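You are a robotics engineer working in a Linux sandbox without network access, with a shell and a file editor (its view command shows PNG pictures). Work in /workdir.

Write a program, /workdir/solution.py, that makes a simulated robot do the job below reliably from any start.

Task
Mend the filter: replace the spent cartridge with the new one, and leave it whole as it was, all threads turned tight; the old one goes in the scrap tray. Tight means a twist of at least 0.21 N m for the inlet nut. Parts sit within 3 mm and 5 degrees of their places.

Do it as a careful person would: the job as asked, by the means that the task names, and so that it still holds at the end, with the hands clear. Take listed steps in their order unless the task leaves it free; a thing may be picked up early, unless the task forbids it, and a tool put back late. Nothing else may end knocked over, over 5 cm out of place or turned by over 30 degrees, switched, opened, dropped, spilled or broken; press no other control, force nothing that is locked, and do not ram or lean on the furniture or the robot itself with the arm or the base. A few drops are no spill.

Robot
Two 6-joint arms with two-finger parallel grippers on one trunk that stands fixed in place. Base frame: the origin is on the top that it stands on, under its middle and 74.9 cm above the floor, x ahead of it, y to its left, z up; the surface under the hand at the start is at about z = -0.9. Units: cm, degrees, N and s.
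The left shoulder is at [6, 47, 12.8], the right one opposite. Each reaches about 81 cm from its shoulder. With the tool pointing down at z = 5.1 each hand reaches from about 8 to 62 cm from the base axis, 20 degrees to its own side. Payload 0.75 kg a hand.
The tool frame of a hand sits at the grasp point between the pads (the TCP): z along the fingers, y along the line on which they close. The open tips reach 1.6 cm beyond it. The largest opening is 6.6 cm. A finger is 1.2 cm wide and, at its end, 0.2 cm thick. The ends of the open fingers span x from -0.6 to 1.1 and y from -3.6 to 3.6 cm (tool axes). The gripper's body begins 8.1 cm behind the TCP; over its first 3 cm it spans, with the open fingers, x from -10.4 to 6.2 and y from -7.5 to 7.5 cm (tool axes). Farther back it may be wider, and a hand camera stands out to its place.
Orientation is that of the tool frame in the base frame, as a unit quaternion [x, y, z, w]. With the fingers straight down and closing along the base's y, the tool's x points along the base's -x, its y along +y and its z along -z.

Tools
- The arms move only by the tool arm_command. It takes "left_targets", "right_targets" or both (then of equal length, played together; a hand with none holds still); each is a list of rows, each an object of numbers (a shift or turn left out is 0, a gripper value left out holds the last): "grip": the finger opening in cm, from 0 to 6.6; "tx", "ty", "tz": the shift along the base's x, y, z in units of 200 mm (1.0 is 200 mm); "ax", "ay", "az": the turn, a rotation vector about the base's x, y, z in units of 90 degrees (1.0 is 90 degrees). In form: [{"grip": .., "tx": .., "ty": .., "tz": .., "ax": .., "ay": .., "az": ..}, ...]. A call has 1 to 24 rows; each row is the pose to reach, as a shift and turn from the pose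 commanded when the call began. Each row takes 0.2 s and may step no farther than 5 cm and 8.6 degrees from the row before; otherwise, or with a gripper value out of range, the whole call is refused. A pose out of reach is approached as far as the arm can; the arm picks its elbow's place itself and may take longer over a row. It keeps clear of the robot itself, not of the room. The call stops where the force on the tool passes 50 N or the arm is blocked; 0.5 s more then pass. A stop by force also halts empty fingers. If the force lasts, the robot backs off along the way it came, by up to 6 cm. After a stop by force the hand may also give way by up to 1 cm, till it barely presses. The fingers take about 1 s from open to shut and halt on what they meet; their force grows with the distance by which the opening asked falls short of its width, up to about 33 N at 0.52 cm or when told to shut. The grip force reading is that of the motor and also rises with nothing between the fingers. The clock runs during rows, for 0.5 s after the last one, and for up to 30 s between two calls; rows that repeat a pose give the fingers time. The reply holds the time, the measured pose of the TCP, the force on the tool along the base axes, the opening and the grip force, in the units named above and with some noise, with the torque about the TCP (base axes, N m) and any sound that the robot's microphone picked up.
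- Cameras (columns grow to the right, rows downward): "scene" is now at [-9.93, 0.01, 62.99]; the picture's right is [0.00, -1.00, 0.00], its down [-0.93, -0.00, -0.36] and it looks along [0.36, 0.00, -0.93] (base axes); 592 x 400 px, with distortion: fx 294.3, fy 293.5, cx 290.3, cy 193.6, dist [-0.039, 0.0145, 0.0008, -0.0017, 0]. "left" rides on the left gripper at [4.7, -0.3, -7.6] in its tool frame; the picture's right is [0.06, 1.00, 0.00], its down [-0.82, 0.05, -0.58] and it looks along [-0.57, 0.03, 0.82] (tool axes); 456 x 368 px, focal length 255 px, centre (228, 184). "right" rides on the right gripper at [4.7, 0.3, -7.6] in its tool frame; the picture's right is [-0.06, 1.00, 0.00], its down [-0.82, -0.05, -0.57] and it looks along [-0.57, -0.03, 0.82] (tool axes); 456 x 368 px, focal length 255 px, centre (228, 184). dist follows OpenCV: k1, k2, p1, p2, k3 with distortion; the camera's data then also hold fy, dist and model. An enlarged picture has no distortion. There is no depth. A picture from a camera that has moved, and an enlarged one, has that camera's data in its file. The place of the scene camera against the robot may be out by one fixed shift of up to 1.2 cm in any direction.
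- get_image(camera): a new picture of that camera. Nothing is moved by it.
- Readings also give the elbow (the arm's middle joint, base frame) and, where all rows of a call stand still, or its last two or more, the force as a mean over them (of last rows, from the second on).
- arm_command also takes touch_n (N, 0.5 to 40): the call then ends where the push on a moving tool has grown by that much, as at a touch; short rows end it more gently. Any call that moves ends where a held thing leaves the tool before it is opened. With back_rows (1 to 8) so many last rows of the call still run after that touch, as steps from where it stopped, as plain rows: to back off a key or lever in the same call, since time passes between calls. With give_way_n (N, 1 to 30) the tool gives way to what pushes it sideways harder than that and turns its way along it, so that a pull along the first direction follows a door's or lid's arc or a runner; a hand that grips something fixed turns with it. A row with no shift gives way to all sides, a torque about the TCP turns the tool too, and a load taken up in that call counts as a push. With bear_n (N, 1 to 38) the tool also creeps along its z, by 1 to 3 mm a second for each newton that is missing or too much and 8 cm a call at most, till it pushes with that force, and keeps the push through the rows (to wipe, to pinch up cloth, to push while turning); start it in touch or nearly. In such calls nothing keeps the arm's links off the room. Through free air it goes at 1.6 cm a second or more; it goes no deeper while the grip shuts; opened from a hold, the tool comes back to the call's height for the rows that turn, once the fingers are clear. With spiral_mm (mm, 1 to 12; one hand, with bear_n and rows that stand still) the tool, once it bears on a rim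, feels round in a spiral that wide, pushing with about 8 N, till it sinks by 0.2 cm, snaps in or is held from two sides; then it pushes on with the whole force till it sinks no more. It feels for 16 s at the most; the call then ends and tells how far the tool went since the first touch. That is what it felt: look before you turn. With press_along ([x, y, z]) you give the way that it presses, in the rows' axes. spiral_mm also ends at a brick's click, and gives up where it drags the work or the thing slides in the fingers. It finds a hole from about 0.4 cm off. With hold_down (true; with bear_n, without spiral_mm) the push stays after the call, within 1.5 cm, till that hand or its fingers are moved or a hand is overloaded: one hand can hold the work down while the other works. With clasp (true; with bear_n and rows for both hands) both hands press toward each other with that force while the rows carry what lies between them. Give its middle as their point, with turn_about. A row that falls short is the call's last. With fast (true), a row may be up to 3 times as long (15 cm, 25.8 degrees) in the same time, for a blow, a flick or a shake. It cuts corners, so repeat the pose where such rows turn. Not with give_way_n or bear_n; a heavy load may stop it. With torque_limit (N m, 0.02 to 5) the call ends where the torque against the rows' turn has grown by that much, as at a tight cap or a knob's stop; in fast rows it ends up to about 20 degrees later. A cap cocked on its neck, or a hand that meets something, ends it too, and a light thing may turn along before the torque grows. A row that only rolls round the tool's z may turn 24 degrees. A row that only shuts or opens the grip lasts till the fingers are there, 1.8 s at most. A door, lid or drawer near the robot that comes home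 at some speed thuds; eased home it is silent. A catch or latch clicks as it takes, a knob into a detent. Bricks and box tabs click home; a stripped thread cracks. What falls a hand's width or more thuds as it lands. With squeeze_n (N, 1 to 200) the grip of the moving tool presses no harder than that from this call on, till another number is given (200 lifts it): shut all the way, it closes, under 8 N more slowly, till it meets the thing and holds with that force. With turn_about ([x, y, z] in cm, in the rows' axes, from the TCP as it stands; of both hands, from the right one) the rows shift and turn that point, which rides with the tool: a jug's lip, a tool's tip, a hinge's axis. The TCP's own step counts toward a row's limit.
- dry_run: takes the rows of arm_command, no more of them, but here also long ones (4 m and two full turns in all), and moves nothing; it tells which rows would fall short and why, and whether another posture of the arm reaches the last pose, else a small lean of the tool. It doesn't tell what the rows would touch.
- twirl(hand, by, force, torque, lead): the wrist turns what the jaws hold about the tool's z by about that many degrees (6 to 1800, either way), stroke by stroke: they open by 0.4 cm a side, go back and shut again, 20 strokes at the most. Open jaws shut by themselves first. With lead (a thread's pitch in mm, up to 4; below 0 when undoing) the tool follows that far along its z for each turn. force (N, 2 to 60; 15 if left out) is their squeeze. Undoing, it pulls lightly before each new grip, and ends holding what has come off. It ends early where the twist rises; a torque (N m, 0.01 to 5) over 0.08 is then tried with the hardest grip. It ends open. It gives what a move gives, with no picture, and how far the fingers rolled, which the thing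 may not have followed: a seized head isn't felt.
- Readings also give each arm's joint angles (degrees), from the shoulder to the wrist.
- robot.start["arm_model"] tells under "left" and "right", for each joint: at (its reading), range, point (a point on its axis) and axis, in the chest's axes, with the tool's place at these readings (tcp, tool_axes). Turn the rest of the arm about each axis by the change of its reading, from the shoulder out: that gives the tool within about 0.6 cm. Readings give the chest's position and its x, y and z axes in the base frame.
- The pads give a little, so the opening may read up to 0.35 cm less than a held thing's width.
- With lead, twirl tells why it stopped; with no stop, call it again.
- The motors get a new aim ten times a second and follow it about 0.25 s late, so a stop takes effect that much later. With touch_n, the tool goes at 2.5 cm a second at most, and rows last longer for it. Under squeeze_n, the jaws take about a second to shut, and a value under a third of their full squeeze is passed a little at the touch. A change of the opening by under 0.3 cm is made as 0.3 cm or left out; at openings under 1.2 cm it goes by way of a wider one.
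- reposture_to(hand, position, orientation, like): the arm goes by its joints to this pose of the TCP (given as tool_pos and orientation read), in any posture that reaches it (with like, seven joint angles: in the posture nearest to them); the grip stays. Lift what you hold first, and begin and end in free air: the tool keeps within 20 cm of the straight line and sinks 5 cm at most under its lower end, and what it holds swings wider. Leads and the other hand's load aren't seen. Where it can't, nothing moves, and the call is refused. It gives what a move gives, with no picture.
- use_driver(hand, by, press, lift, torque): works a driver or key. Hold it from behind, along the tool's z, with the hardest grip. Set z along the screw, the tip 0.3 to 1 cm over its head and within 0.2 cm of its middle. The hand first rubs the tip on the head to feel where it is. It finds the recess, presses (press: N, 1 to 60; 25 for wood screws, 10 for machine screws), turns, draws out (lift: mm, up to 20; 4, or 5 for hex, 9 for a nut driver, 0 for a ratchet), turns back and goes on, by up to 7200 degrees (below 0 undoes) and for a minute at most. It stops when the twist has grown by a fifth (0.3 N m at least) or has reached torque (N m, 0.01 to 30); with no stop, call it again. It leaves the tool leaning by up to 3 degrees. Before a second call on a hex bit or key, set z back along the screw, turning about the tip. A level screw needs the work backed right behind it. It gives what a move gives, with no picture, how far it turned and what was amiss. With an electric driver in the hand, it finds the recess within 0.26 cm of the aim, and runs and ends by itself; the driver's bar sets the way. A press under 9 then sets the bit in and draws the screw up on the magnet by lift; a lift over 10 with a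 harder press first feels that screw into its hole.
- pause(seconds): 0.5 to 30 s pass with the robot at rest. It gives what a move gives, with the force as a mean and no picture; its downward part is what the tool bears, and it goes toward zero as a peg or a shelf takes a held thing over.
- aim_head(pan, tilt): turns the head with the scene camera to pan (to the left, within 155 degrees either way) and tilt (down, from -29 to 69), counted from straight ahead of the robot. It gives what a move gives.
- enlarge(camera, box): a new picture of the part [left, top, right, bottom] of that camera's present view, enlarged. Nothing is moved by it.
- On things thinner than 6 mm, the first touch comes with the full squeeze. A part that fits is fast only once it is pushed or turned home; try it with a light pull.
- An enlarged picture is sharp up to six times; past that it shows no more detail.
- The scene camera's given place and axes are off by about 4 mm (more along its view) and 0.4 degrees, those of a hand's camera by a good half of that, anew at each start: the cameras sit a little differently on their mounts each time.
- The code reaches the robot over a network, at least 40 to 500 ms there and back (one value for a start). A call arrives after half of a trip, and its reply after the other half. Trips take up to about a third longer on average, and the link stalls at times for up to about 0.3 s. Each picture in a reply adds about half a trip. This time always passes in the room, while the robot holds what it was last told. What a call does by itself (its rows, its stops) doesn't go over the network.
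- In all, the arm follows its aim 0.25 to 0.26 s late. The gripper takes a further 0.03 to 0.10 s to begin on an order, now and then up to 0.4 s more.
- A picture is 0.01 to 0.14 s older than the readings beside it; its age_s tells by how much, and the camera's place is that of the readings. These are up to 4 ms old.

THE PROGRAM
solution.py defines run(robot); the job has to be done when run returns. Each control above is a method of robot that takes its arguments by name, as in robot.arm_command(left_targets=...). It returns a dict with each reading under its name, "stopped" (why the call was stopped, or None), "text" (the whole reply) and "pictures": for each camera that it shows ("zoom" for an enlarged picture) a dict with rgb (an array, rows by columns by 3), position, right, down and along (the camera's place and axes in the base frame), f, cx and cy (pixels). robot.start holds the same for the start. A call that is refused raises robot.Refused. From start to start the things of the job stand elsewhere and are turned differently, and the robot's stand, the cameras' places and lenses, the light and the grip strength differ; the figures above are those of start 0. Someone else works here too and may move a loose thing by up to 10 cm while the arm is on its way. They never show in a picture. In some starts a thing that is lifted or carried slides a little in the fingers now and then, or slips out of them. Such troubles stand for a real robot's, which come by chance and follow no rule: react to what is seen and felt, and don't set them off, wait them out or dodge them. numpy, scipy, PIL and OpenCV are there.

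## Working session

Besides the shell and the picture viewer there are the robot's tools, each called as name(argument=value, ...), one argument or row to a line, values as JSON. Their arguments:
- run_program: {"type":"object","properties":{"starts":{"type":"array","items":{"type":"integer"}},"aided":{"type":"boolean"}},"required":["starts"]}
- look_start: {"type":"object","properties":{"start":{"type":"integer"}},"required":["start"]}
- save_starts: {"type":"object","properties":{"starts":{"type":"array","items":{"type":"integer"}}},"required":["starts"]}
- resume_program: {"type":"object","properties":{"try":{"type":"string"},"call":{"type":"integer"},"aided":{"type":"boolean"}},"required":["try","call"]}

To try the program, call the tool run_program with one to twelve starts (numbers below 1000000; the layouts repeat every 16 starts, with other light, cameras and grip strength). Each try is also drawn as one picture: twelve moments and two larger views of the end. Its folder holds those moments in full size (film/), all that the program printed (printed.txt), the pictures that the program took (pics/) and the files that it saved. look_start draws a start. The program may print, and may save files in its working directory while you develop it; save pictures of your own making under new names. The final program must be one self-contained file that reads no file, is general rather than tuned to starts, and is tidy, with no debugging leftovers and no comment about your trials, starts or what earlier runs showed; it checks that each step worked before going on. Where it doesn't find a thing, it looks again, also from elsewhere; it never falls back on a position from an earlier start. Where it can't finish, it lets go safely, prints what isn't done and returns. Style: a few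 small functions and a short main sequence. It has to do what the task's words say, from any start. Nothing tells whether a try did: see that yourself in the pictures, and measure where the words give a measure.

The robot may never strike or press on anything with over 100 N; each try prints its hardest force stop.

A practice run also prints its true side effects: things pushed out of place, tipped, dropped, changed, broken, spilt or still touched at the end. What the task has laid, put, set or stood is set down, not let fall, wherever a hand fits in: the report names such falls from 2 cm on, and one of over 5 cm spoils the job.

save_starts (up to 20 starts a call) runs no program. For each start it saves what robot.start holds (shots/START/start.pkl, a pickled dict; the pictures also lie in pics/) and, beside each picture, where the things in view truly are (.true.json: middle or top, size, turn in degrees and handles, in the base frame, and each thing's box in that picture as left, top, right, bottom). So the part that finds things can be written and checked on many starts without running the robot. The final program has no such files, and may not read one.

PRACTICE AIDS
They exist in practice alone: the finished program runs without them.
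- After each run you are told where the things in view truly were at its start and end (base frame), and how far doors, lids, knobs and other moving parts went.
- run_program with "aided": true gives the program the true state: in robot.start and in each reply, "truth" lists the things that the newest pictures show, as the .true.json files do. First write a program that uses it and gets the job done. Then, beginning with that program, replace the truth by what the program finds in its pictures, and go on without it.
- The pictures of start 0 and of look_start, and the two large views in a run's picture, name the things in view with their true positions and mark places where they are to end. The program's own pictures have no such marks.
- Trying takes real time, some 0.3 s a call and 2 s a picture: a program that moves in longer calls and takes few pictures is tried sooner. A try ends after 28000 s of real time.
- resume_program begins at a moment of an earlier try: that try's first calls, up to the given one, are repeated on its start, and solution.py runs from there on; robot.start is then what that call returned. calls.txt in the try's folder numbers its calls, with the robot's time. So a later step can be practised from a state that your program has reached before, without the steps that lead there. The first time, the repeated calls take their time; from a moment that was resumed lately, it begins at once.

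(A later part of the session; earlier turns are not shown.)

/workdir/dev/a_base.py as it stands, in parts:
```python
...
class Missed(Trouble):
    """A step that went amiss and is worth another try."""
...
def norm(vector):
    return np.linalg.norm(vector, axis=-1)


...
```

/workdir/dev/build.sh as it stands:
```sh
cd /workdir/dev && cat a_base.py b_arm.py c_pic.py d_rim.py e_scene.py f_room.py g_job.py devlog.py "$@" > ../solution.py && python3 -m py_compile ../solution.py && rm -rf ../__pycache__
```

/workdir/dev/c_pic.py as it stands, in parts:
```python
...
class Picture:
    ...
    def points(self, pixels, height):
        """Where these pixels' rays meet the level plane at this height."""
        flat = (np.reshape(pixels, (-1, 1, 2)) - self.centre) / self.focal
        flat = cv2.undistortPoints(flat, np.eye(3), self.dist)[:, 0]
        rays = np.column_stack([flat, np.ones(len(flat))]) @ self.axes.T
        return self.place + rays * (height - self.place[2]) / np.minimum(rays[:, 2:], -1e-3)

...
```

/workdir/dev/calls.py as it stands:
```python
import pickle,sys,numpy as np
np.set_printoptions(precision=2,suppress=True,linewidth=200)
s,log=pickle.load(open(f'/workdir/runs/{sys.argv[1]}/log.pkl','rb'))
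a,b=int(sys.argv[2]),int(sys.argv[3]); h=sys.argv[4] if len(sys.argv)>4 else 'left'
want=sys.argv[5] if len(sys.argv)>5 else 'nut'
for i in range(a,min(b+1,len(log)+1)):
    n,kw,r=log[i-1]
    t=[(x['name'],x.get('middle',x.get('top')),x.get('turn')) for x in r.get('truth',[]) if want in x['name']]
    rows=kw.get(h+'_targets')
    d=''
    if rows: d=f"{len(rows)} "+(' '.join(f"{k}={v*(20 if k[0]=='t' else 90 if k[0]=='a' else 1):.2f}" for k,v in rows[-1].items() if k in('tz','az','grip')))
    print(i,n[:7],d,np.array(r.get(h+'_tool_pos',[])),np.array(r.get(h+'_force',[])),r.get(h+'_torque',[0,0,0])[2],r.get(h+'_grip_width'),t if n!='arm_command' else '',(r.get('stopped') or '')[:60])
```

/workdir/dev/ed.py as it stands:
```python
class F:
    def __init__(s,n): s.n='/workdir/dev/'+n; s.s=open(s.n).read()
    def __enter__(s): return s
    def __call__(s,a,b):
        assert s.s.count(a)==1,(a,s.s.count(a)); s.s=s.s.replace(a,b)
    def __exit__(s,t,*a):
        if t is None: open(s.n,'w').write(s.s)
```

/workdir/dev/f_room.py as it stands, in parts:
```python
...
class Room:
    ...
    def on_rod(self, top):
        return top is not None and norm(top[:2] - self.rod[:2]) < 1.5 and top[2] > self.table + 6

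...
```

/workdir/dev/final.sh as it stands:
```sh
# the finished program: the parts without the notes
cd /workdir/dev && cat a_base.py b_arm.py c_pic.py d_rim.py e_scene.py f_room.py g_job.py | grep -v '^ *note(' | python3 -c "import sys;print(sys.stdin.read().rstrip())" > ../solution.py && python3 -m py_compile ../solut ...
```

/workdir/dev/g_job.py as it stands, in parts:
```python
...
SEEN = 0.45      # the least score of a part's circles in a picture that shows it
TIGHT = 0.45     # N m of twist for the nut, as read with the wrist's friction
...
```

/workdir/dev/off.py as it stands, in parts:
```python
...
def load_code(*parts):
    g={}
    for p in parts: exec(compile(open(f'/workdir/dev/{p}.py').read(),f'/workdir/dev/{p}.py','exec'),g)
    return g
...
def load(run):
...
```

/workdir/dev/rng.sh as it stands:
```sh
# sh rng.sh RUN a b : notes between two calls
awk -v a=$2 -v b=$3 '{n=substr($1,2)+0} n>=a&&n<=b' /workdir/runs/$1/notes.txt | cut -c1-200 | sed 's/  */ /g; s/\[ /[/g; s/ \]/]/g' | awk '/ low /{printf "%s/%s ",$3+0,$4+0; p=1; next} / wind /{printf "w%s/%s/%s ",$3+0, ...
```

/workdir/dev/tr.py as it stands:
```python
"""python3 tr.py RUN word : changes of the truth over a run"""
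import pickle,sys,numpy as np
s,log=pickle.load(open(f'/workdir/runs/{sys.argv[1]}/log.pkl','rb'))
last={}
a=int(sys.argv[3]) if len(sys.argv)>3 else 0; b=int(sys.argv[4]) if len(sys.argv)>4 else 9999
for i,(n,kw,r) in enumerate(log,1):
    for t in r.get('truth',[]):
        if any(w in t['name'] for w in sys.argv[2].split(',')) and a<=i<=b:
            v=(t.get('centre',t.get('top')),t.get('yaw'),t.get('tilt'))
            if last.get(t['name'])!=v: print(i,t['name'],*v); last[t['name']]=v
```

```bash
cd /workdir/dev; sh rng.sh 058_start170 295 350 | grep -v spot; python3 tr.py 058_start170 spent,scrap 305 345 | head -40; n=$(grep 'thread inlet' ../runs/058_start170/notes.txt | head -1 | sed 's/\[\([0-9]*\).*/\1/'); python3 calls.py 058_start170 $((n-12)) $n left
```

```text
[305] plan spent cartridge [7.5 5.12 12.93 5.3] left [20.18 10.67 6.72 0. 24. 0.] [7.66 -16.54 2.39 0. 24. 0.] True
[307] look spent cartridge [20.21 10.61 7.66] [0.03 -0.06 0.04] 0.86
[309] grasp spent cartridge [-0.05 0.04 -0.33 -0.28 -0.17 -0.07] 4.10 4.18
[311] route [-3.65 -12.71 2.19] [8.45 14. 13.39] 0.68 0.68 0.68
[313] in hand spent cartridge [-0.2 -0.01 -0.05] [-0.69 -0.09 0.31] 0.88 [1.3] 4.10
-0.8/-0.8 0.5/-0.49 0.6/-0.43 -0.1/-0.37 1.6/-0.06 1.8/0.14 1.1/0.25 
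[322] MISSED the spent cartridge did not come to stand where it should
[332] route [-1.49 -9.74 -4.] [1.57 7.03 8.43] 4.84 0.61 2.80
[335] in hand spent cartridge [0.01 -0.02 -0.03] [0.72 -0.38 -0.32] 0.90 [1.66] 4.10
2.6/0.08 2.3/0.18 2.8/0.19 3.9/0.19 6.7/0.5 10.4/0.81 
[343] down spent cartridge [0.29 -0.14 0.02 -0.32 0.73 -0.25]
[347] look spent cartridge [22.26 -4.05 2.89] [-0.01 0.07 -0.03] 1.13
[347] route [0.42 4.63 5.4] [-0.33 -9.22 -4.] 2.69 0.94 2.69
305 spent cartridge [20.3, 10.6, 5.9] -96.0 0
305 scrap [7.6, -17.1, -0.2] 76.0 None
306 scrap tray [7.6, -17.1, 1.1] 76.0 0
310 spent cartridge [20.3, 10.6, 8.8] -96.0 0
311 spent cartridge [20.3, 10.6, 17.7] -96.0 0
312 spent cartridge [8.0, -16.5, 6.3] -115.0 1
313 spent cartridge [8.0, -16.5, 6.2] -115.0 1
314 spent cartridge [7.8, -16.3, 4.6] -116.0 0
315 spent cartridge [7.6, -16.3, 4.6] -116.0 0
316 spent cartridge [7.6, -16.4, 4.6] -116.0 0
317 spent cartridge [7.6, -16.4, 4.4] -116.0 0
318 spent cartridge [7.6, -16.3, 4.1] -116.0 0
319 spent cartridge [7.6, -16.4, 4.1] -116.0 0
320 spent cartridge [7.6, -16.5, 4.1] -116.0 0
321 spent cartridge [7.6, -16.5, 3.9] -116.0 0
323 spent cartridge [7.5, -16.6, 7.9] -116.0 0
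324 spent cartridge [21.5, 26.3, 26.9] -81.0 15
325 spent cartridge [26.6, 41.9, 33.0] -43.0 23
326 spent cartridge [26.6, 42.0, 33.1] -43.0 23
333 spent cartridge [23.2, 2.0, 13.5] -96.0 0
334 spent cartridge [21.9, -4.0, 6.2] -100.0 0
336 spent cartridge [22.2, -4.0, 2.2] -100.0 1
337 spent cartridge [22.2, -3.9, 1.9] -100.0 1
338 spent cartridge [22.3, -3.9, 1.7] -100.0 1
339 spent cartridge [22.2, -3.9, 1.4] -100.0 1
340 spent cartridge [22.2, -3.9, 1.1] -100.0 1
341 spent cartridge [22.3, -4.1, 1.1] -100.0 0
342 spent cartridge [22.3, -4.2, 1.1] -100.0 1
343 spent cartridge [22.3, -4.1, 1.1] -100.0 0
654 arm_com 5 tz=0.12 az=-0.06 [19.94 10.55 16.34] [-0.3  0.1  3.2] 0.0 2.81  
655 arm_com 5 tz=-0.04 az=0.03 [19.87 10.45 16.2 ] [-0.3 -0.7  3.7] -0.01 2.81  
656 arm_com 5 tz=0.05 az=0.03 [20.1  10.39 16.32] [-1.6  0.1  3.2] -0.02 2.81  
657 arm_com 5 tz=-0.03 az=0.08 [20.01 10.56 15.98] [ 0.4 -2.8  3.2] -0.02 2.81  
658 arm_com 5 tz=0.20 az=-0.02 [20.09 10.54 16.41] [-0.7 -0.7  3.1] 0.0 2.81  
659 arm_com 3 tz=-0.33 az=0.09 [20.1  10.57 16.1 ] [ 0.5 -1.2  3. ] 0.01 2.81  
660 arm_com 3 tz=-0.30 az=0.04 [20.15 10.61 15.72] [ 1.3 -2.5  3.1] 0.0 2.81  
661 arm_com 3 tz=-0.21 az=-0.17 [20.18 10.64 15.58] [ 0.4 -1.6  3.3] 0.0 2.81  
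662 arm_com 3 tz=-0.33 az=-0.15 [20.19 10.61 15.29] [ 1.5 -0.6  2.7] -0.07 2.81  
663 arm_com 3 tz=-0.30 az=0.01 [20.15 10.69 15.02] [-0.1 -0.3  2.9] -0.02 2.81  
664 arm_com 3 tz=-0.30 az=0.01 [20.03 10.54 14.89] [-0.5  0.6  7.2] 0.02 2.81  
665 arm_com 3 tz=-0.30 az=0.01 [20.03 10.54 14.88] [ 1.2 -1.5 18.9] -0.01 2.81  
666 arm_com 1 tz=0.55 az=-0.02 [20.03 10.54 14.88] [-1.   0.8 10.1] -0.04 2.81  
```

```bash
cd /workdir/dev; mkdir -p keep2; cp [a-g]_*.py keep2/; sh final.sh; awk 'length>120' ../solution.py; python3 -m pyflakes ../solution.py 2>&1 | head; grep -n -i -e truth -e 'open(' -e trial -e 'print(' ../solution.py | head -40; cp ../solution.py final_v2.py
```

```text
0
1281 ../solution.py
python3.13: No module named pyflakes
361:    """Best of a score over the box from -1 to 1 in each dimension, by breeding random trials."""
363:    trials = (np.arange(first)[:, None] * EVEN[:len(steps)] + 0.5) % 1 * 2 - 1
365:        scores = np.concatenate([score(some, number) for some in np.array_split(trials, len(trials) // 2000 + 1)])
368:        winner, trials = trials[best[0]], np.resize(trials[best], (300, len(steps)))
369:        trials[len(best):] += random.normal(size=trials[len(best):].shape) * np.minimum(steps, 0.5) * shrink
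370:        trials = np.clip(trials, -1, 1)
416:    def frames(trials):
417:        axes = axis + trials[:, 3:] @ tilts
418:        return top + trials[:, :3] @ shifts, axes / norm(axes)[:, None]
420:    def score(trials, number):
421:        tops, axes = frames(trials)
464:    def edges(trials):
465:        yaw = np.arctan2(middle[1], middle[0]) + 0.9 * trials[:, 0]
467:        foot = middle - 12 * UP + into * (10 * trials[:, 1:2] - 5) + np.cross(UP, into) * 12 * trials[:, 2:3]
468:        return foot, into, 21 + 2 * trials[:, 3]
474:    def score(trials, _):
475:        foot, into, half = edges(trials)
628:        def corners(trials):
629:            poses = np.tile([start, start, goal, goal], (len(trials), 1, 1))
630:            poses[:, 1:3, :3] += trials.reshape(-1, 2, 3) * [14, 14, 12] + [0, 0, 8]
642:        def score(trials, _):
643:            paths = corners(trials)
1262:                print(f"While letting go, {trouble}.")
1277:        print("The filter is mended.")
1280:        print(f"Stopped, as {trouble}. Not done: {left}.")
```

run_program(
  starts=[3000,3001,3002,3003,3004,3005,3006,3007,3008,3009,3010,3011],
)

```text
start 3000: the program ran to its end; ended at 975 s after 580 calls; force stops 0; side effects: none; picture: runs/059_start3000/film.png
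truly, at the start (base frame, cm): new cartridge middle [17.5, 6.9, 1.8], turned -60.0 degrees; filter housing middle [13.8, -11.4, 8.8], turned 100.0 degrees; inlet nut middle [13.8, -11.4, 14.8], turned 40.0 degrees; scrap top [10.4, 23.6, 0.4], turned 100.0 degrees; scrap tray middle [10.4, 23.6, 1.7], turned 100.0 degrees
truly, at the end (base frame, cm): filter housing middle [13.8, -11.3, 8.8], turned 100.0 degrees; inlet nut middle [13.8, -11.4, 14.7], turned -74.0 degrees; spent cartridge middle [10.7, 23.1, 2.2], turned 59.0 degrees; scrap top [10.4, 23.6, 0.4], turned 100.0 degrees; scrap tray middle [10.4, 23.6, 1.7], turned 100.0 degrees
The filter is mended.

start 3001: the program ran to its end; ended at 1056 s after 669 calls; force stops 0; side effects: none; picture: runs/059_start3001/film.png
truly, at the start (base frame, cm): new cartridge middle [5.6, -9.0, 0.9], turned -131.0 degrees; filter housing middle [8.6, 4.4, 7.5], turned -93.0 degrees; inlet nut middle [8.6, 4.4, 13.3], turned 14.0 degrees; scrap top [1.7, -23.3, -0.5], turned -102.0 degrees; leaflet middle [24.5, -1.5, 11.6], turned -100.0 degrees; scrap tray middle [1.7, -23.3, 0.7], turned -102.0 degrees
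truly, at the end (base frame, cm): filter housing middle [8.6, 4.4, 7.5], turned -47.0 degrees; inlet nut middle [8.6, 4.4, 13.2], turned -67.0 degrees; spent cartridge middle [1.7, -22.2, 1.3], turned -35.0 degrees; scrap top [1.7, -23.3, -0.5], turned -102.0 degrees
The filter is mended.

start 3002: the program ran to its end; ended at 1350 s after 680 calls; force stops 0; side effects: none; picture: runs/059_start3002/film.png
truly, at the start (base frame, cm): new cartridge middle [11.0, 4.1, 1.1], turned 127.0 degrees; filter housing middle [20.3, 10.6, 7.7], turned -96.0 degrees; inlet nut middle [20.3, 10.6, 13.4], turned 51.0 degrees; scrap top [7.6, -17.1, -0.2], turned 76.0 degrees; leaflet middle [39.9, -4.1, 12.5], turned -98.0 degrees; scrap tray middle [7.6, -17.1, 1.1], turned 76.0 degrees
truly, at the end (base frame, cm): filter housing middle [20.2, 10.6, 7.7], turned 7.0 degrees; inlet nut middle [20.3, 10.6, 13.3], turned -35.0 degrees; spent cartridge middle [7.2, -16.6, 1.5], turned -82.0 degrees; scrap top [7.6, -17.1, -0.2], turned 76.0 degrees
The filter is mended.

start 3003: the program ran to its end; ended at 1080 s after 653 calls; force stops 0; side effects: none; picture: runs/059_start3003/film.png
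truly, at the start (base frame, cm): new cartridge middle [15.0, -9.4, 1.2], turned 27.0 degrees; filter housing middle [11.9, 10.8, 7.9], turned -85.0 degrees; inlet nut middle [11.9, 10.8, 13.8], turned 128.0 degrees; scrap top [12.2, -24.3, -0.2], turned -85.0 degrees; leaflet middle [35.8, 9.7, 12.8], turned -75.0 degrees; scrap tray middle [12.2, -24.3, 1.1], turned -85.0 degrees
truly, at the end (base frame, cm): filter housing middle [12.0, 10.8, 7.9], turned -84.0 degrees; inlet nut middle [11.9, 10.8, 13.7], turned 166.0 degrees; spent cartridge middle [11.8, -24.4, 1.6], turned -152.0 degrees; scrap top [12.2, -24.3, -0.2], turned -85.0 degrees; scrap tray middle [12.2, -24.3, 1.1], turned -85.0 degrees; leaflet middle [35.8, 9.7, 12.8], turned -75.0 degrees
The filter is mended.

start 3004: the program ran to its end; ended at 1489 s after 900 calls; force stops 0; side effects: none; picture: runs/059_start3004/film.png
truly, at the start (base frame, cm): new cartridge middle [-4.9, -14.2, 0.9], turned 50.0 degrees; filter housing middle [5.1, 9.0, 7.7], turned -93.0 degrees; inlet nut middle [5.1, 9.0, 13.5], turned -93.0 degrees; scrap top [0.4, -25.8, -0.5], turned -93.0 degrees; leaflet middle [24.5, 9.2, 12.8], turned -102.0 degrees; scrap tray middle [0.4, -25.8, 0.8], turned -93.0 degrees
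truly, at the end (base frame, cm): filter housing middle [5.2, 9.0, 7.7], turned -89.0 degrees; inlet nut middle [5.1, 9.0, 13.5], turned -67.0 degrees; spent cartridge middle [0.8, -25.5, 1.3], turned -125.0 degrees; scrap top [0.4, -25.8, -0.5], turned -93.0 degrees; leaflet middle [24.5, 9.2, 12.8], turned -102.0 degrees
The filter is mended.

start 3005: the program ran to its end; ended at 1151 s after 581 calls; force stops 0; side effects: none; picture: runs/059_start3005/film.png
truly, at the start (base frame, cm): new cartridge middle [21.3, -5.0, 1.2], turned -69.0 degrees; filter housing middle [13.2, 5.4, 7.8], turned -102.0 degrees; inlet nut middle [13.2, 5.4, 13.5], turned -5.0 degrees; scrap top [2.9, -28.1, -0.1], turned -102.0 degrees; leaflet middle [45.1, -2.5, 12.3], turned -102.0 degrees; scrap tray middle [2.9, -28.1, 1.2], turned -102.0 degrees
truly, at the end (base frame, cm): filter housing middle [13.2, 5.4, 7.8], turned -42.0 degrees; inlet nut middle [13.2, 5.4, 13.5], turned -23.0 degrees; spent cartridge middle [2.4, -28.4, 1.6], turned -84.0 degrees; scrap top [2.9, -28.1, -0.1], turned -102.0 degrees; scrap tray middle [2.9, -28.1, 1.2], turned -102.0 degrees
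The filter is mended.

start 3006: the program ran to its end; ended at 1062 s after 750 calls; force stops 0; side effects: none; picture: runs/059_start3006/film.png
truly, at the start (base frame, cm): new cartridge middle [18.6, 11.9, 1.0], turned 135.0 degrees; filter housing middle [12.1, -9.1, 7.7], turned 102.0 degrees; inlet nut middle [12.1, -9.1, 13.6], turned 7.0 degrees; scrap top [8.0, 25.8, -0.4], turned 102.0 degrees; scrap tray middle [8.0, 25.8, 1.0], turned 102.0 degrees
truly, at the end (base frame, cm): 
Stopped, as the inlet nut slid in the fingers. Not done: inlet nut fitted to the filter.

start 3007: the program ran to its end; ended at 1023 s after 607 calls; force stops 0; side effects: none; picture: runs/059_start3007/film.png
truly, at the start (base frame, cm): new cartridge middle [24.9, 11.4, 1.3], turned 72.0 degrees; filter housing middle [14.9, 10.0, 8.0], turned -101.0 degrees; inlet nut middle [14.9, 10.0, 13.7], turned -101.0 degrees; scrap top [5.3, -23.8, -0.1], turned -101.0 degrees; leaflet middle [42.1, -2.1, 12.4], turned -114.0 degrees; scrap tray middle [5.3, -23.8, 1.2], turned -101.0 degrees
truly, at the end (base frame, cm): new cartridge middle [14.9, 10.1, 6.2], turned -8.0 degrees; filter housing middle [15.0, 10.0, 8.0], turned -106.0 degrees; inlet nut middle [14.9, 10.0, 13.7], turned -72.0 degrees; spent cartridge middle [4.8, -23.9, 1.7], turned -118.0 degrees; scrap top [5.3, -23.6, -0.1], turned -101.0 degrees; scrap tray middle [5.3, -23.6, 1.2], turned -101.0 degrees
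The filter is mended.

start 3008: the program ran to its end; ended at 1024 s after 560 calls; force stops 0; side effects: none; picture: runs/059_start3008/film.png
truly, at the start (base frame, cm): new cartridge middle [9.6, -3.0, 0.9], turned 155.0 degrees; filter housing middle [9.9, 11.0, 7.5], turned -100.0 degrees; inlet nut middle [9.9, 11.0, 13.3], turned -94.0 degrees; scrap top [1.1, -23.0, -0.5], turned -100.0 degrees
truly, at the end (base frame, cm): filter housing middle [10.0, 11.0, 7.5], turned -100.0 degrees; inlet nut middle [9.9, 11.0, 13.2], turned 54.0 degrees; spent cartridge middle [1.0, -22.1, 1.3], turned -130.0 degrees; scrap top [1.1, -22.9, -0.5], turned -100.0 degrees
The filter is mended.

start 3009: the program ran to its end; ended at 933 s after 534 calls; force stops 0; side effects: none; picture: runs/059_start3009/film.png
truly, at the start (base frame, cm): new cartridge middle [8.6, -9.6, 1.2], turned -152.0 degrees; filter housing middle [17.4, 9.0, 7.8], turned -94.0 degrees; inlet nut middle [17.4, 9.0, 13.7], turned 126.0 degrees; scrap top [12.1, -25.8, -0.2], turned -94.0 degrees; leaflet middle [44.8, 6.5, 13.4], turned -114.0 degrees; scrap tray middle [12.1, -25.8, 1.1], turned -94.0 degrees
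truly, at the end (base frame, cm): filter housing middle [17.4, 9.0, 7.8], turned -59.0 degrees; inlet nut middle [17.4, 9.0, 13.4], turned -168.0 degrees; spent cartridge middle [11.4, -25.7, 1.6], turned -142.0 degrees; scrap top [12.1, -25.7, -0.2], turned -94.0 degrees; scrap tray middle [12.1, -25.7, 1.1], turned -94.0 degrees
The filter is mended.

start 3010: the program ran to its end; ended at 1191 s after 637 calls; force stops 0; side effects: none; picture: runs/059_start3010/film.png
truly, at the start (base frame, cm): new cartridge middle [9.3, -7.4, 1.3], turned -179.0 degrees; filter housing middle [12.4, 10.3, 8.2], turned -90.0 degrees; inlet nut middle [12.4, 10.3, 14.2], turned -90.0 degrees; scrap top [9.2, -24.6, -0.2], turned -90.0 degrees; leaflet middle [33.6, 14.0, 13.4], turned -75.0 degrees; scrap tray middle [9.2, -24.6, 1.2], turned -90.0 degrees
truly, at the end (base frame, cm): filter housing middle [12.4, 10.4, 8.2], turned -77.0 degrees; inlet nut middle [12.4, 10.3, 14.2], turned 141.0 degrees; spent cartridge middle [9.3, -24.7, 1.7], turned -167.0 degrees; scrap top [9.3, -24.5, -0.2], turned -90.0 degrees; leaflet middle [33.6, 14.0, 13.4], turned -75.0 degrees; scrap tray middle [9.3, -24.5, 1.2], turned -90.0 degrees
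The filter is mended.

start 3011: the program ran to its end; ended at 1269 s after 618 calls; force stops 0; side effects: none; picture: runs/059_start3011/film.png
truly, at the start (base frame, cm): new cartridge middle [16.7, -8.2, 1.0], turned 142.0 degrees; filter housing middle [14.4, 8.7, 7.7], turned -99.0 degrees; inlet nut middle [14.4, 8.7, 13.5], turned 56.0 degrees; scrap top [5.8, -25.4, -0.5], turned -99.0 degrees; leaflet middle [44.2, 17.0, 11.6], turned -104.0 degrees; scrap tray middle [5.8, -25.4, 0.8], turned -99.0 degrees
truly, at the end (base frame, cm): filter housing middle [14.4, 8.7, 7.7], turned 13.0 degrees; inlet nut middle [14.4, 8.7, 13.4], turned 104.0 degrees; spent cartridge middle [6.2, -25.2, 1.3], turned -135.0 degrees; scrap top [5.8, -25.3, -0.5], turned -99.0 degrees; leaflet middle [44.2, 17.0, 11.6], turned -104.0 degrees; scrap tray middle [5.8, -25.3, 0.8], turned -99.0 degrees
The filter is mended.
```

View /workdir/runs/059_start3006/film.png

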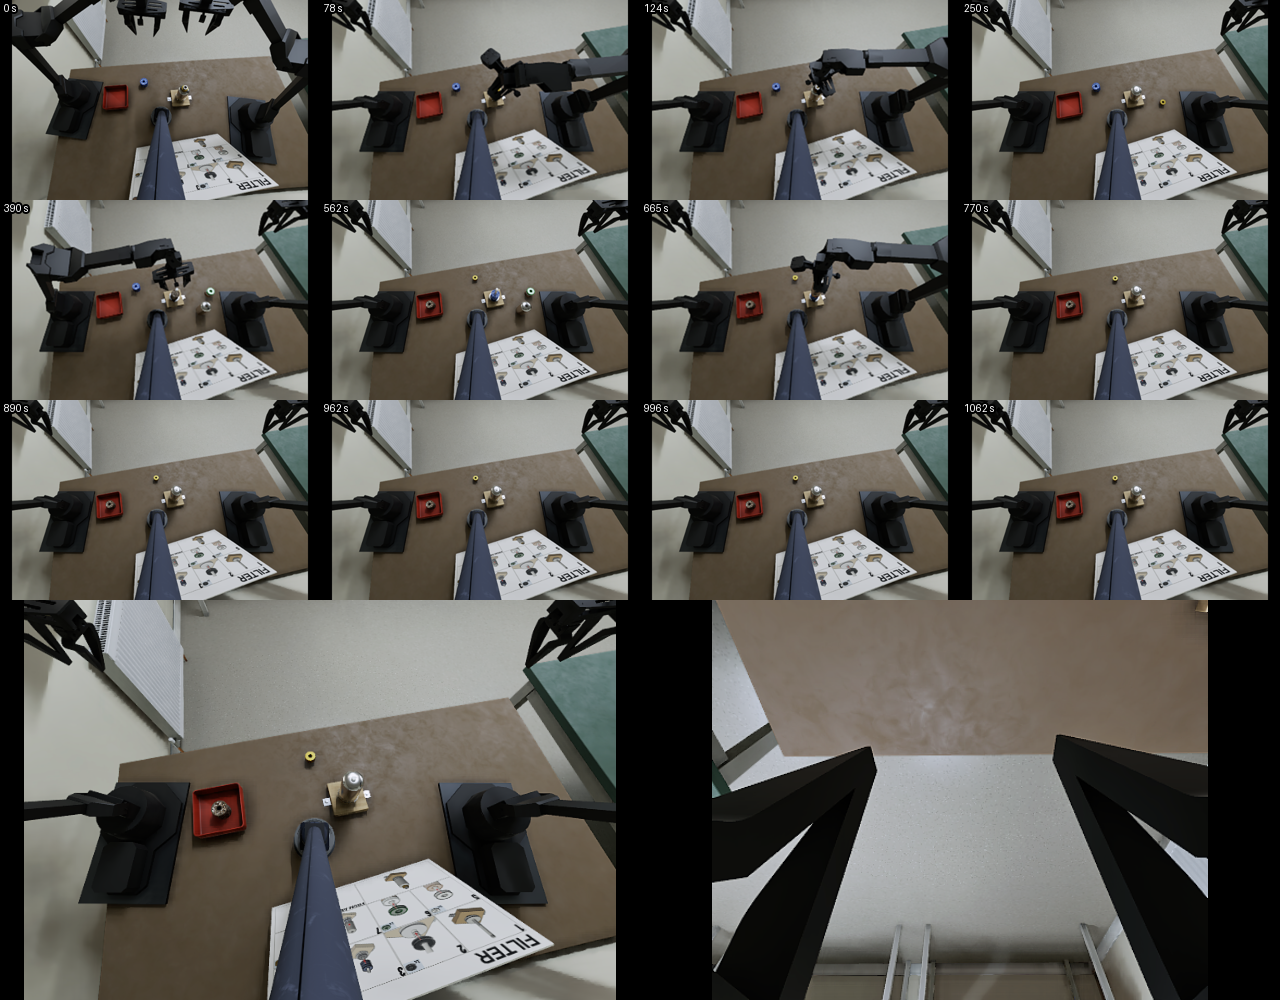

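```bash
cd /workdir/runs/059_start3006; ls; ls pics | grep png | tail -70 | tr '\n' ' '; tail -60 calls.txt | cut -c1-170
```

```text
calls.txt
film
film.png
pics
printed.txt
solution.py
530_scene.png 531_zoom.png 532_zoom.png 534_zoom.png 539_zoom.png 553_scene.png 554_zoom.png 555_zoom.png 557_scene.png 558_zoom.png 560_zoom.png 568_scene.png 569_zoom.png 570_zoom.png 572_scene.png 573_zoom.png 575_zoom.png 579_zoom.png 583_zoom.png 586_zoom.png 597_zoom.png 602_scene.png 603_zoom.png 604_zoom.png 606_scene.png 607_zoom.png 609_zoom.png 614_zoom.png 630_scene.png 631_zoom.png 632_zoom.png 634_scene.png 635_zoom.png 637_zoom.png 641_zoom.png 657_scene.png 658_zoom.png 659_zoom.png 661_scene.png 662_zoom.png 664_zoom.png 668_zoom.png 684_scene.png 685_zoom.png 686_zoom.png 688_scene.png 689_zoom.png 691_zoom.png 697_zoom.png 713_scene.png 714_zoom.png 715_zoom.png 717_scene.png 718_zoom.png 720_zoom.png 724_zoom.png 740_scene.png 741_zoom.png 742_zoom.png 744_scene.png 745_zoom.png 747_zoom.png 751_zoom.png 767_scene.png 768_zoom.png 769_zoom.png 771_scene.png 772_zoom.png 774_zoom.png 779_zoom.png 691 984.8 s arm_command
692 985.9 s arm_command
693 987.1 s arm_command
694 989.1 s arm_command
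695 993.5 s arm_command
696 994.5 s aim_head
697 994.6 s get_image
698 994.7 s enlarge
699 994.9 s enlarge
700 996.1 s aim_head
701 996.2 s get_image
702 996.3 s enlarge
703 1001.0 s arm_command
704 1001.1 s enlarge
705 1003.0 s arm_command
706 1004.4 s arm_command
707 1006.6 s arm_command
708 1006.6 s enlarge
709 1008.0 s arm_command
710 1009.2 s arm_command
711 1010.4 s arm_command
712 1011.6 s arm_command
713 1012.8 s arm_command
714 1014.0 s arm_command
715 1015.2 s arm_command
716 1016.4 s arm_command
717 1017.5 s arm_command
718 1018.7 s arm_command
719 1019.7 s arm_command
720 1020.7 s arm_command
721 1022.6 s arm_command
722 1027.0 s arm_command
723 1028.1 s aim_head
724 1028.2 s get_image
725 1028.3 s enlarge
726 1028.5 s enlarge
727 1029.7 s aim_head
728 1029.7 s get_image
729 1029.8 s enlarge
730 1034.6 s arm_command
731 1034.7 s enlarge
732 1036.5 s arm_command
733 1038.1 s arm_command
734 1039.5 s arm_command
735 1041.7 s arm_command
736 1041.8 s enlarge
737 1043.1 s arm_command
738 1044.3 s arm_command
739 1045.5 s arm_command
740 1046.6 s arm_command
741 1047.8 s arm_command
742 1049.0 s arm_command
743 1050.2 s arm_command
744 1051.3 s arm_command
745 1052.5 s arm_command
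746 1053.7 s arm_command
747 1054.7 s arm_command
748 1055.9 s arm_command
749 1058.0 s arm_command
750 1062.5 s arm_command
```

```bash
cd /workdir/runs/059_start3006; ls pics | grep png | head -150 | tr '\n' ' ' | sed 's/.png//g; s/_zoom/z/g; s/_scene/S/g'; cat /workdir/dev/mont.py
```

```text
000_left 000_right 000S 008S 009z 011S 013z 016z 020z 023z 025z 028z 030z 033z 037z 041z 045z 048z 053S 055S 056z 060z 075z 088z 103z 117z 127z 139z 153z 162S 163z 164z 165z 166z 167z 168z 170S 171z 172z 173z 174z 175z 177S 179z 196z 202S 203z 204z 206S 207z 209S 210z 211z 213z 217z 221z 231z 234S 235z 236z 237z 239z 243z 247z 258z 261S 262z 263z 264z 265z 267z 269z 271z 273z 277z 279z 281z 283z 285z 289z 291z 293z 295z 304z 325z 328S 329z 330z 331z 332z 333z 335z 340z 343z 398z 402S 403z 404z 405z 406z 408z 412z 415z 455z 459S 460z 461z 462z 464z 469z 472z 523z 527z 530S 531z 532z 534z 539z 553S 554z 555z 557S 558z 560z 568S 569z 570z 572S 573z 575z 579z 583z 586z 597z 602S 603z 604z 606S 607z 609z 614z 630S 631z 632z 634S 635z 637z 641z 657S 658z import sys
from PIL import Image, ImageDraw
import os
def mont(files,out,cols=3,scale=1.0):
    ims=[Image.open(f).convert('RGB') for f in files]
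    ims=[m.resize((int(m.width*scale),int(m.height*scale)),Image.LANCZOS) for m in ims]
    w=max(m.width for m in ims); h=max(m.height for m in ims)
    W=Image.new('RGB',(w*min(cols,len(ims)),h*((len(ims)+cols-1)//cols)))
    for i,m in enumerate(ims):
        ImageDraw.Draw(m).text((2,2),'/'.join(files[i].split('/')[-3::2])[:-4],fill=(255,255,0))
        W.paste(m,((i%cols)*w,(i//cols)*h))
    W.save(out)
if __name__=='__main__':
    mont(sys.argv[3:],'/workdir/pics/m.png',int(sys.argv[1]),float(sys.argv[2]))
```

```bash
cd /workdir/runs/059_start3006/pics; python3 /workdir/dev/mont.py 4 0.62 139_zoom.png 153_zoom.png 162_scene.png 177_scene.png 179_zoom.png 196_zoom.png 202_scene.png 234_scene.png 261_scene.png 328_scene.png 534_zoom.png 539_zoom.png 560_zoom.png 579_zoom.png 586_zoom.png 614_zoom.png
```

```text
(no output)
```

View /workdir/pics/m.png

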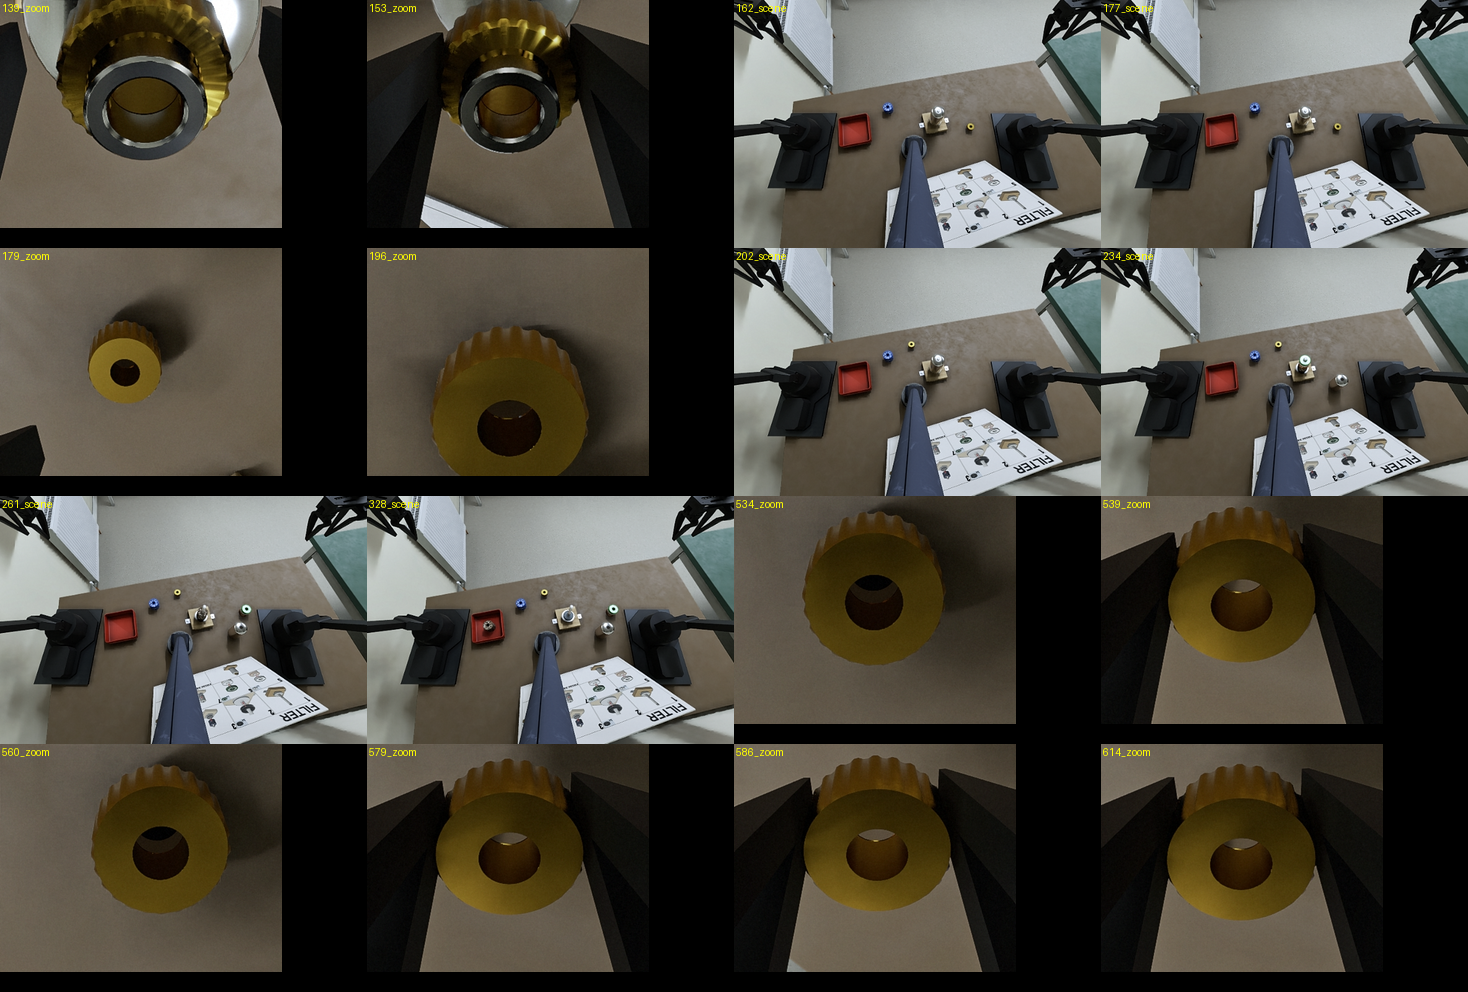

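```bash
cd /workdir/dev; cat > t25.py <<'E'
import glob,re,numpy as np,collections
np.set_printoptions(precision=2,suppress=True,linewidth=200)
Q=collections.defaultdict(list)
for d in sorted(glob.glob('../runs/045_*')+glob.glob('../runs/05[3-8]_*')):
    for l in open(d+'/notes.txt'):
        m=re.match(r'\[\d+\] look ([a-z ]+) \[(.*?)\] \[.*?\] ([\d.]+)',l)
        if m: Q['look',m[1],float(m[2].split()[2])>(10.5 if 'hous' in m[1] else 6)].append(float(m[3]))
        m=re.match(r'\[\d+\] in hand ([a-z ]+) \[(.*?)\] \[.*?\] ([\d.]+)',l)
        if m: Q['hand',m[1],0].append(float(m[3]))
        m=re.match(r'\[\d+\] spot ([a-z ]+) 1.20 \[(.*?)\] \[.*?\] ([\d.]+)',l)
        if m: Q['spot',m[1],0].append(float(m[3]))
for k in sorted(Q): print(k,len(Q[k]),np.sort(Q[k])[:8],np.median(Q[k]))
E
python3 t25.py; cat ../runs/059_start3006/pics/196_zoom.json | head -c 600; echo; cat off.py | head -30
```

```text
('hand', 'bead cup', 0) 78 [0.96 1.   1.01 1.04 1.05 1.06 1.06 1.07] 1.39
('hand', 'housing', 0) 349 [0.72 0.73 0.74 0.79 0.8  0.82 0.83 0.83] 1.26
('hand', 'inlet nut', 0) 294 [0.93 1.04 1.09 1.1  1.11 1.12 1.13 1.13] 1.19
('hand', 'new cartridge', 0) 156 [0.92 0.93 0.93 0.94 0.94 0.96 0.96 0.98] 1.2850000000000001
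('hand', 'pile of rings', 0) 296 [0.99 1.05 1.19 1.22 1.23 1.23 1.27 1.27] 1.39
('hand', 'spent cartridge', 0) 89 [0.81 0.83 0.83 0.85 0.86 0.87 0.88 0.88] 1.03
('look', 'bead cup', False) 39 [1.46 1.46 1.49 1.49 1.5  1.5  1.51 1.51] 1.6
('look', 'bead cup', True) 39 [0.52 1.   1.   1.01 1.01 1.01 1.01 1.02] 1.07
('look', 'housing', False) 144 [1.29 1.31 1.31 1.32 1.32 1.33 1.33 1.33] 1.44
('look', 'housing', True) 145 [0.65 0.77 0.82 0.83 0.84 0.84 0.84 0.85] 0.98
('look', 'inlet nut', False) 149 [0.02 0.05 0.06 0.07 1.2  1.22 1.22 1.22] 1.33
('look', 'inlet nut', True) 1296 [0.93 0.93 0.96 0.96 0.97 0.99 0.99 0.99] 1.18
('look', 'new cartridge', False) 89 [0.01 0.03 0.06 0.06 0.08 0.11 0.12 1.05] 1.4
('look', 'new cartridge', True) 72 [0.76 0.81 0.81 0.82 0.84 0.84 0.85 0.86] 1.0
('look', 'pile of rings', False) 166 [0.03 1.37 1.44 1.45 1.46 1.47 1.48 1.48] 1.61
('look', 'pile of rings', True) 145 [1.04 1.06 1.08 1.08 1.08 1.11 1.13 1.14] 1.25
('look', 'spent cartridge', False) 78 [0.69 1.07 1.07 1.08 1.08 1.08 1.09 1.1 ] 1.2
('look', 'spent cartridge', True) 73 [0.58 0.61 0.61 0.63 0.63 0.65 0.65 0.65] 0.77
('spot', 'bead cup', 0) 106 [0.3  0.3  0.3  0.3  0.34 0.36 0.36 0.36] 1.3250000000000002
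('spot', 'housing', 0) 464 [0.72 0.76 1.17 1.17 1.17 1.17 1.17 1.17] 1.35
('spot', 'inlet nut', 0) 615 [0.01 0.03 0.03 0.04 1.05 1.05 1.05 1.05] 1.15
('spot', 'new cartridge', 0) 360 [0.01 0.02 0.02 0.04 0.05 0.06 0.06 1.24] 1.4
('spot', 'pile of rings', 0) 354 [0.01 0.01 0.01 0.01 0.01 0.02 0.02 0.02] 1.58
('spot', 'spent cartridge', 0) 415 [1.03 1.06 1.16 1.16 1.16 1.17 1.17 1.17] 1.26
{"position": [26.07, -4.55, 11.09], "right": [-0.9903, -0.1208, 0.0683], "down": [-0.0581, 0.8076, 0.5869], "along": [-0.1261, 0.5773, -0.8068], "f": 895.4, "cx": 215.4, "cy": 362.4, "age_s": 0.077}
"""offline helpers"""
import pickle, glob, json, os, sys, time
from PIL import Image
def load_code(*parts):
    g={}
    for p in parts: exec(compile(open(f'/workdir/dev/{p}.py').read(),f'/workdir/dev/{p}.py','exec'),g)
    return g
RUNS=['012_start0','014_start17','013_start18','013_start19','014_start20','013_start21','013_start22','014_start23','014_start24','014_start25','014_start26','014_start27','014_start28','014_start29','014_start30','014_start31']
import numpy as np
np.set_printoptions(precision=2, suppress=True, linewidth=190)
class Fake:
    def __init__(s,start): s.start=start
def load(run):
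    d=f'/workdir/runs/{run}'
    start,log=pickle.load(open(d+'/log.pkl','rb'))
    out=[]; last=start; used=set()
    files=[(x,json.load(open(x[:-4]+'.json'))) for x in sorted(glob.glob(d+'/pics/*.png')) if not os.path.basename(x).startswith('000')]
    for i,(name,kw,r) in enumerate(log):
        if 'left_joint angles' in r: last=r
        for c,p in r.get('pictures',{}).items():
            f=next((x for x,j in files if x.endswith(c+'.png') and np.allclose(j['position'],p['position'],atol=.02) and abs(j['f']-p['f'])<.1 and x not in used),None)
            if f is None: continue
            used.add(f)
            out.append(dict(i=i+1,kind=c,cam=kw.get('camera'),data=p,file=f,reply=last,truth=r.get('truth')))
    return start,log,out
def pic(G,e,arm=None):
    data=dict(e['data']); data['rgb']=np.array(Image.open(e['file']).convert('RGB'))
    if arm: arm.read(e['reply'])
    return G['Picture'](data,arm)
import cv2
```

```bash
cd /workdir/dev; cat > t26.py <<'E'
from off import *
G=load_code('a_base','b_arm','c_pic','d_rim','e_scene','f_room','g_job')
d='/workdir/runs/059_start3006/pics/'
for n in (196,534,560,575,609,637,163,164,165,166,167,203,207,235,531,554,558):
    j=json.load(open(f'{d}{n}_zoom.json')); j['rgb']=np.array(Image.open(f'{d}{n}_zoom.png').convert('RGB'))
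    p=G['Picture'](j)
    top=p.points(p.size/2,1.7)[0]
    far=np.linalg.norm(top-p.place)>40
    r=[G['fit_rims'](p,np.array(G[m])*1.02,top,1.5,3 if far else 2) for m in ('SPIGOT','BORE')]
    print(n,far,[(x[0],round(x[2],2)) for x in r])
E
PYTHONPATH=. python3 t26.py
```

```text
Traceback (most recent call last):
  File "/workdir/dev/t26.py", line 1, in <module>
    from off import *
  File "/workdir/dev/off.py", line 30, in <module>
    import cv2
ModuleNotFoundError: No module named 'cv2'
```

```bash
cd /workdir/dev; python3 t26.py
```

```text
196 False [(array([24.47,  1.27,  1.38]), np.float64(0.46)), (array([24.74,  0.36,  2.93]), np.float64(0.84))]
534 False [(array([24.42,  0.91,  2.29]), np.float64(0.48)), (array([24.38,  0.95,  2.08]), np.float64(0.73))]
560 False [(array([24.04,  1.61,  0.79]), np.float64(0.48)), (array([23.94,  0.61,  3.16]), np.float64(0.93))]
575 False [(array([24.05,  1.41,  0.74]), np.float64(0.48)), (array([23.86,  0.44,  3.04]), np.float64(0.95))]
609 False [(array([24.67,  0.81,  0.74]), np.float64(0.46)), (array([24.44, -0.14,  2.93]), np.float64(0.96))]
637 False [(array([24.42,  0.32,  2.2 ]), np.float64(0.48)), (array([24.34, -0.07,  2.99]), np.float64(0.96))]
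163 True [(array([ 13.11, -11.14,  -1.07]), np.float64(0.2)), (array([12.45, -9.98,  3.64]), np.float64(0.23))]
164 True [(array([ 14.83, -11.13,  -1.07]), np.float64(0.3)), (array([ 12.83, -10.2 ,   2.75]), np.float64(0.36))]
165 True [(array([ 11.21, -25.07,   0.7 ]), np.float64(0.67)), (array([ 11.16, -24.98,   0.78]), np.float64(1.25))]
166 True [(array([11.54, -8.36,  4.04]), np.float64(0.23)), (array([11.37, -8.23,  4.52]), np.float64(0.27))]
167 True [(array([ 0.36, 26.15,  4.39]), np.float64(0.19)), (array([ 1.36, 28.  ,  0.91]), np.float64(0.25))]
203 True [(array([26.39,  1.19,  0.78]), np.float64(0.63)), (array([26.16,  1.18,  1.07]), np.float64(1.18))]
207 True [(array([26.29,  1.19,  0.95]), np.float64(0.63)), (array([25.63,  1.21,  1.98]), np.float64(1.19))]
235 True [(array([26.3 ,  1.19,  0.92]), np.float64(0.63)), (array([26.13,  1.18,  1.1 ]), np.float64(1.19))]
531 True [(array([26.27,  1.19,  0.97]), np.float64(0.63)), (array([25.65,  1.21,  1.95]), np.float64(1.19))]
554 True [(array([25.94,  1.28,  0.94]), np.float64(0.63)), (array([25.74,  1.27,  1.19]), np.float64(1.22))]
558 True [(array([25.9 ,  1.28,  1.01]), np.float64(0.63)), (array([25.73,  1.27,  1.21]), np.float64(1.22))]
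```

```bash
cd /workdir/runs; for d in 0[45]*; do [ -f $d/notes.txt ] && grep "spot inlet nut 2.50" $d/notes.txt | awk '$NF>0.6{print $NF; exit}'; done | sort -n | awk '{a[NR]=$1} END{print NR, a[1],a[2],a[3],a[4],a[5],a[6],a[int(NR/2)]}'; grep -n SEEN ../dev/g_job.py; ls ../dev/t*.py | xargs grep -l "\.spot(" 
```

```text
113 0.94 1.01 1.06 1.06 1.07 1.07 1.19
11:SEEN = 0.45      # the least score of a part's circles in a picture that shows it
71:            if guess is part.top and quality > SEEN:
74:            if apart and quality > 1.5 * SEEN:
177:            if quality > SEEN:
198:        if quality < SEEN:
211:        if quality < SEEN:
385:            if quality > 2 * SEEN:
```

```bash
cd /workdir/dev; PYTHONPATH=. python3 - <<'E'
from ed import F
with F('g_job.py') as rep:
    rep('''shows it
TIGHT''','''shows it
STANDS = 0.78    # the same for a part on the table, which shows whole and may be upside down
TIGHT''')
    rep("if guess is part.top and quality > SEEN:","if guess is part.top and room.on_rod(guess) and quality > SEEN:")
    rep("quality > 1.5 * SEEN:","quality > STANDS:")
    rep('''        if quality < SEEN:
            raise Missed(f"the {part.name} is not where it was")''','''        if quality < (SEEN if self.room.on_rod(top) else STANDS):
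            raise Missed(f"the {part.name} is not where it was")''')
E
cat x_nut.py; echo ------; cat x_lay.py; sh build.sh
```

```text
def _run(robot):
    job = Job(robot)
    for arm in job.arms:
        arm.start_out()
    job.seek("filter", None, job.locate_filter)
    arm, nut, room = job.worker, job.nut, job.room
    _, pick, _, _ = job.plan(nut, ASIDE)
    job.take(arm, nut, pick)
    rod = room.rod.copy()
    def tr():
        t = robot.truth['inlet nut']; return t['centre'], t['yaw'], t['tilt']
    for start, off in ((40, 0), (-20, 0), (-80, 0), (0, .2), (30, -.3), (-50, .35), (0, -.45), (20, 0)):
        room.rod = rod + [off, 0, 0]
        job.thread(arm, start, rod[2] + nut.height + 0.6)
        note("X contact", start, off, tr(), arm.held_top() - rod)
        top = np.r_[room.rod[:2], arm.held_top()[2] - 0.2]
        roll = start
        for by in (0, 20, 40):
            arm.move(arm.pose_for(top, roll), arm.pose_for(top, roll - by), free=False); roll -= by
            a = arm.held_top() - rod, arm.push, arm.twist, tr()
            came = arm.pull()
            note("X turned", roll, *a, came)
            if not came:
                break
        while not came:
            arm.ease()
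            arm.move(arm.pose_for(arm.held_top(), roll + 30), free=False); roll += 30
            came = arm.pull()
            note("X back", roll, tr(), came)
            if roll > 120 and not came:
                job.regrip(arm, -100); roll = -100; arm.load, nut.top = nut, None
        arm.move(arm.pose + 3 * RISE)
------


def lay(job, part, first, last, roll):
    """dev: takes the standing part with a slanted hand and lays it down"""
    arm, room = job.worker, job.room
    job.clear_away(but=arm)
    middle = part.top - (part.depth + 0.9) * UP
    picks, cost = room.holds(arm, part, [part.top], [first])
    pick = picks[0, 0]; pick[:3] = middle - 1.2 * arm.axes_at(pick)[:, 2]
    spots, crowding = room.spots(part)
    puts, costs = room.holds(arm, part, spots, [last], [roll])
    put = puts[0, (costs[0] + crowding).argmin()]; put[2] = room.table + part.radius + 1.2 * np.cos(np.radians(last))
    note("LAY", part.name, pick, put, cost, costs.min())
    above = (part.height / 2 + 4) * RISE
    job.go(arm, pick + above); arm.move(pick, step=1.5); arm.settle(0.15); job.close_on(arm, part)
    arm.load, part.top = part, None
    arm.move(pick + above, step=1); job.go(arm, put + above); arm.move(put + 1.5 * RISE, step=1.5); arm.lower(put[2] - 1)
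    part.top, arm.load = np.r_[arm.held_top()[:2], room.table + part.height], None
    arm.grip(OPEN); arm.draw_up(part.top[2] + 2.5)

def _run(robot):
    job = Job(robot)
    for arm in job.arms:
        arm.start_out()
    job.seek("filter", None, job.locate_filter)
    job.survey()
    job.sightings = lambda near: []
    for part, rolls in ((job.new, (40,)), (job.nut, (30, -70)), (job.housing, (-30, 60))):
        if part is not job.new:
            job.bring(part, ASIDE)
        for k, roll in enumerate(rolls):
            before = job.survey()
            lay(job, part, *((-40, 50), (50, -40))[k], roll)
            for _ in range(3):
                try:
                    job.find(part, before)
                    break
                except Missed as e:
                    note("MISSED", e); job.back_off()
                except Trouble as e:
                    note("TROUBLE", e); job.back_off(); break
```

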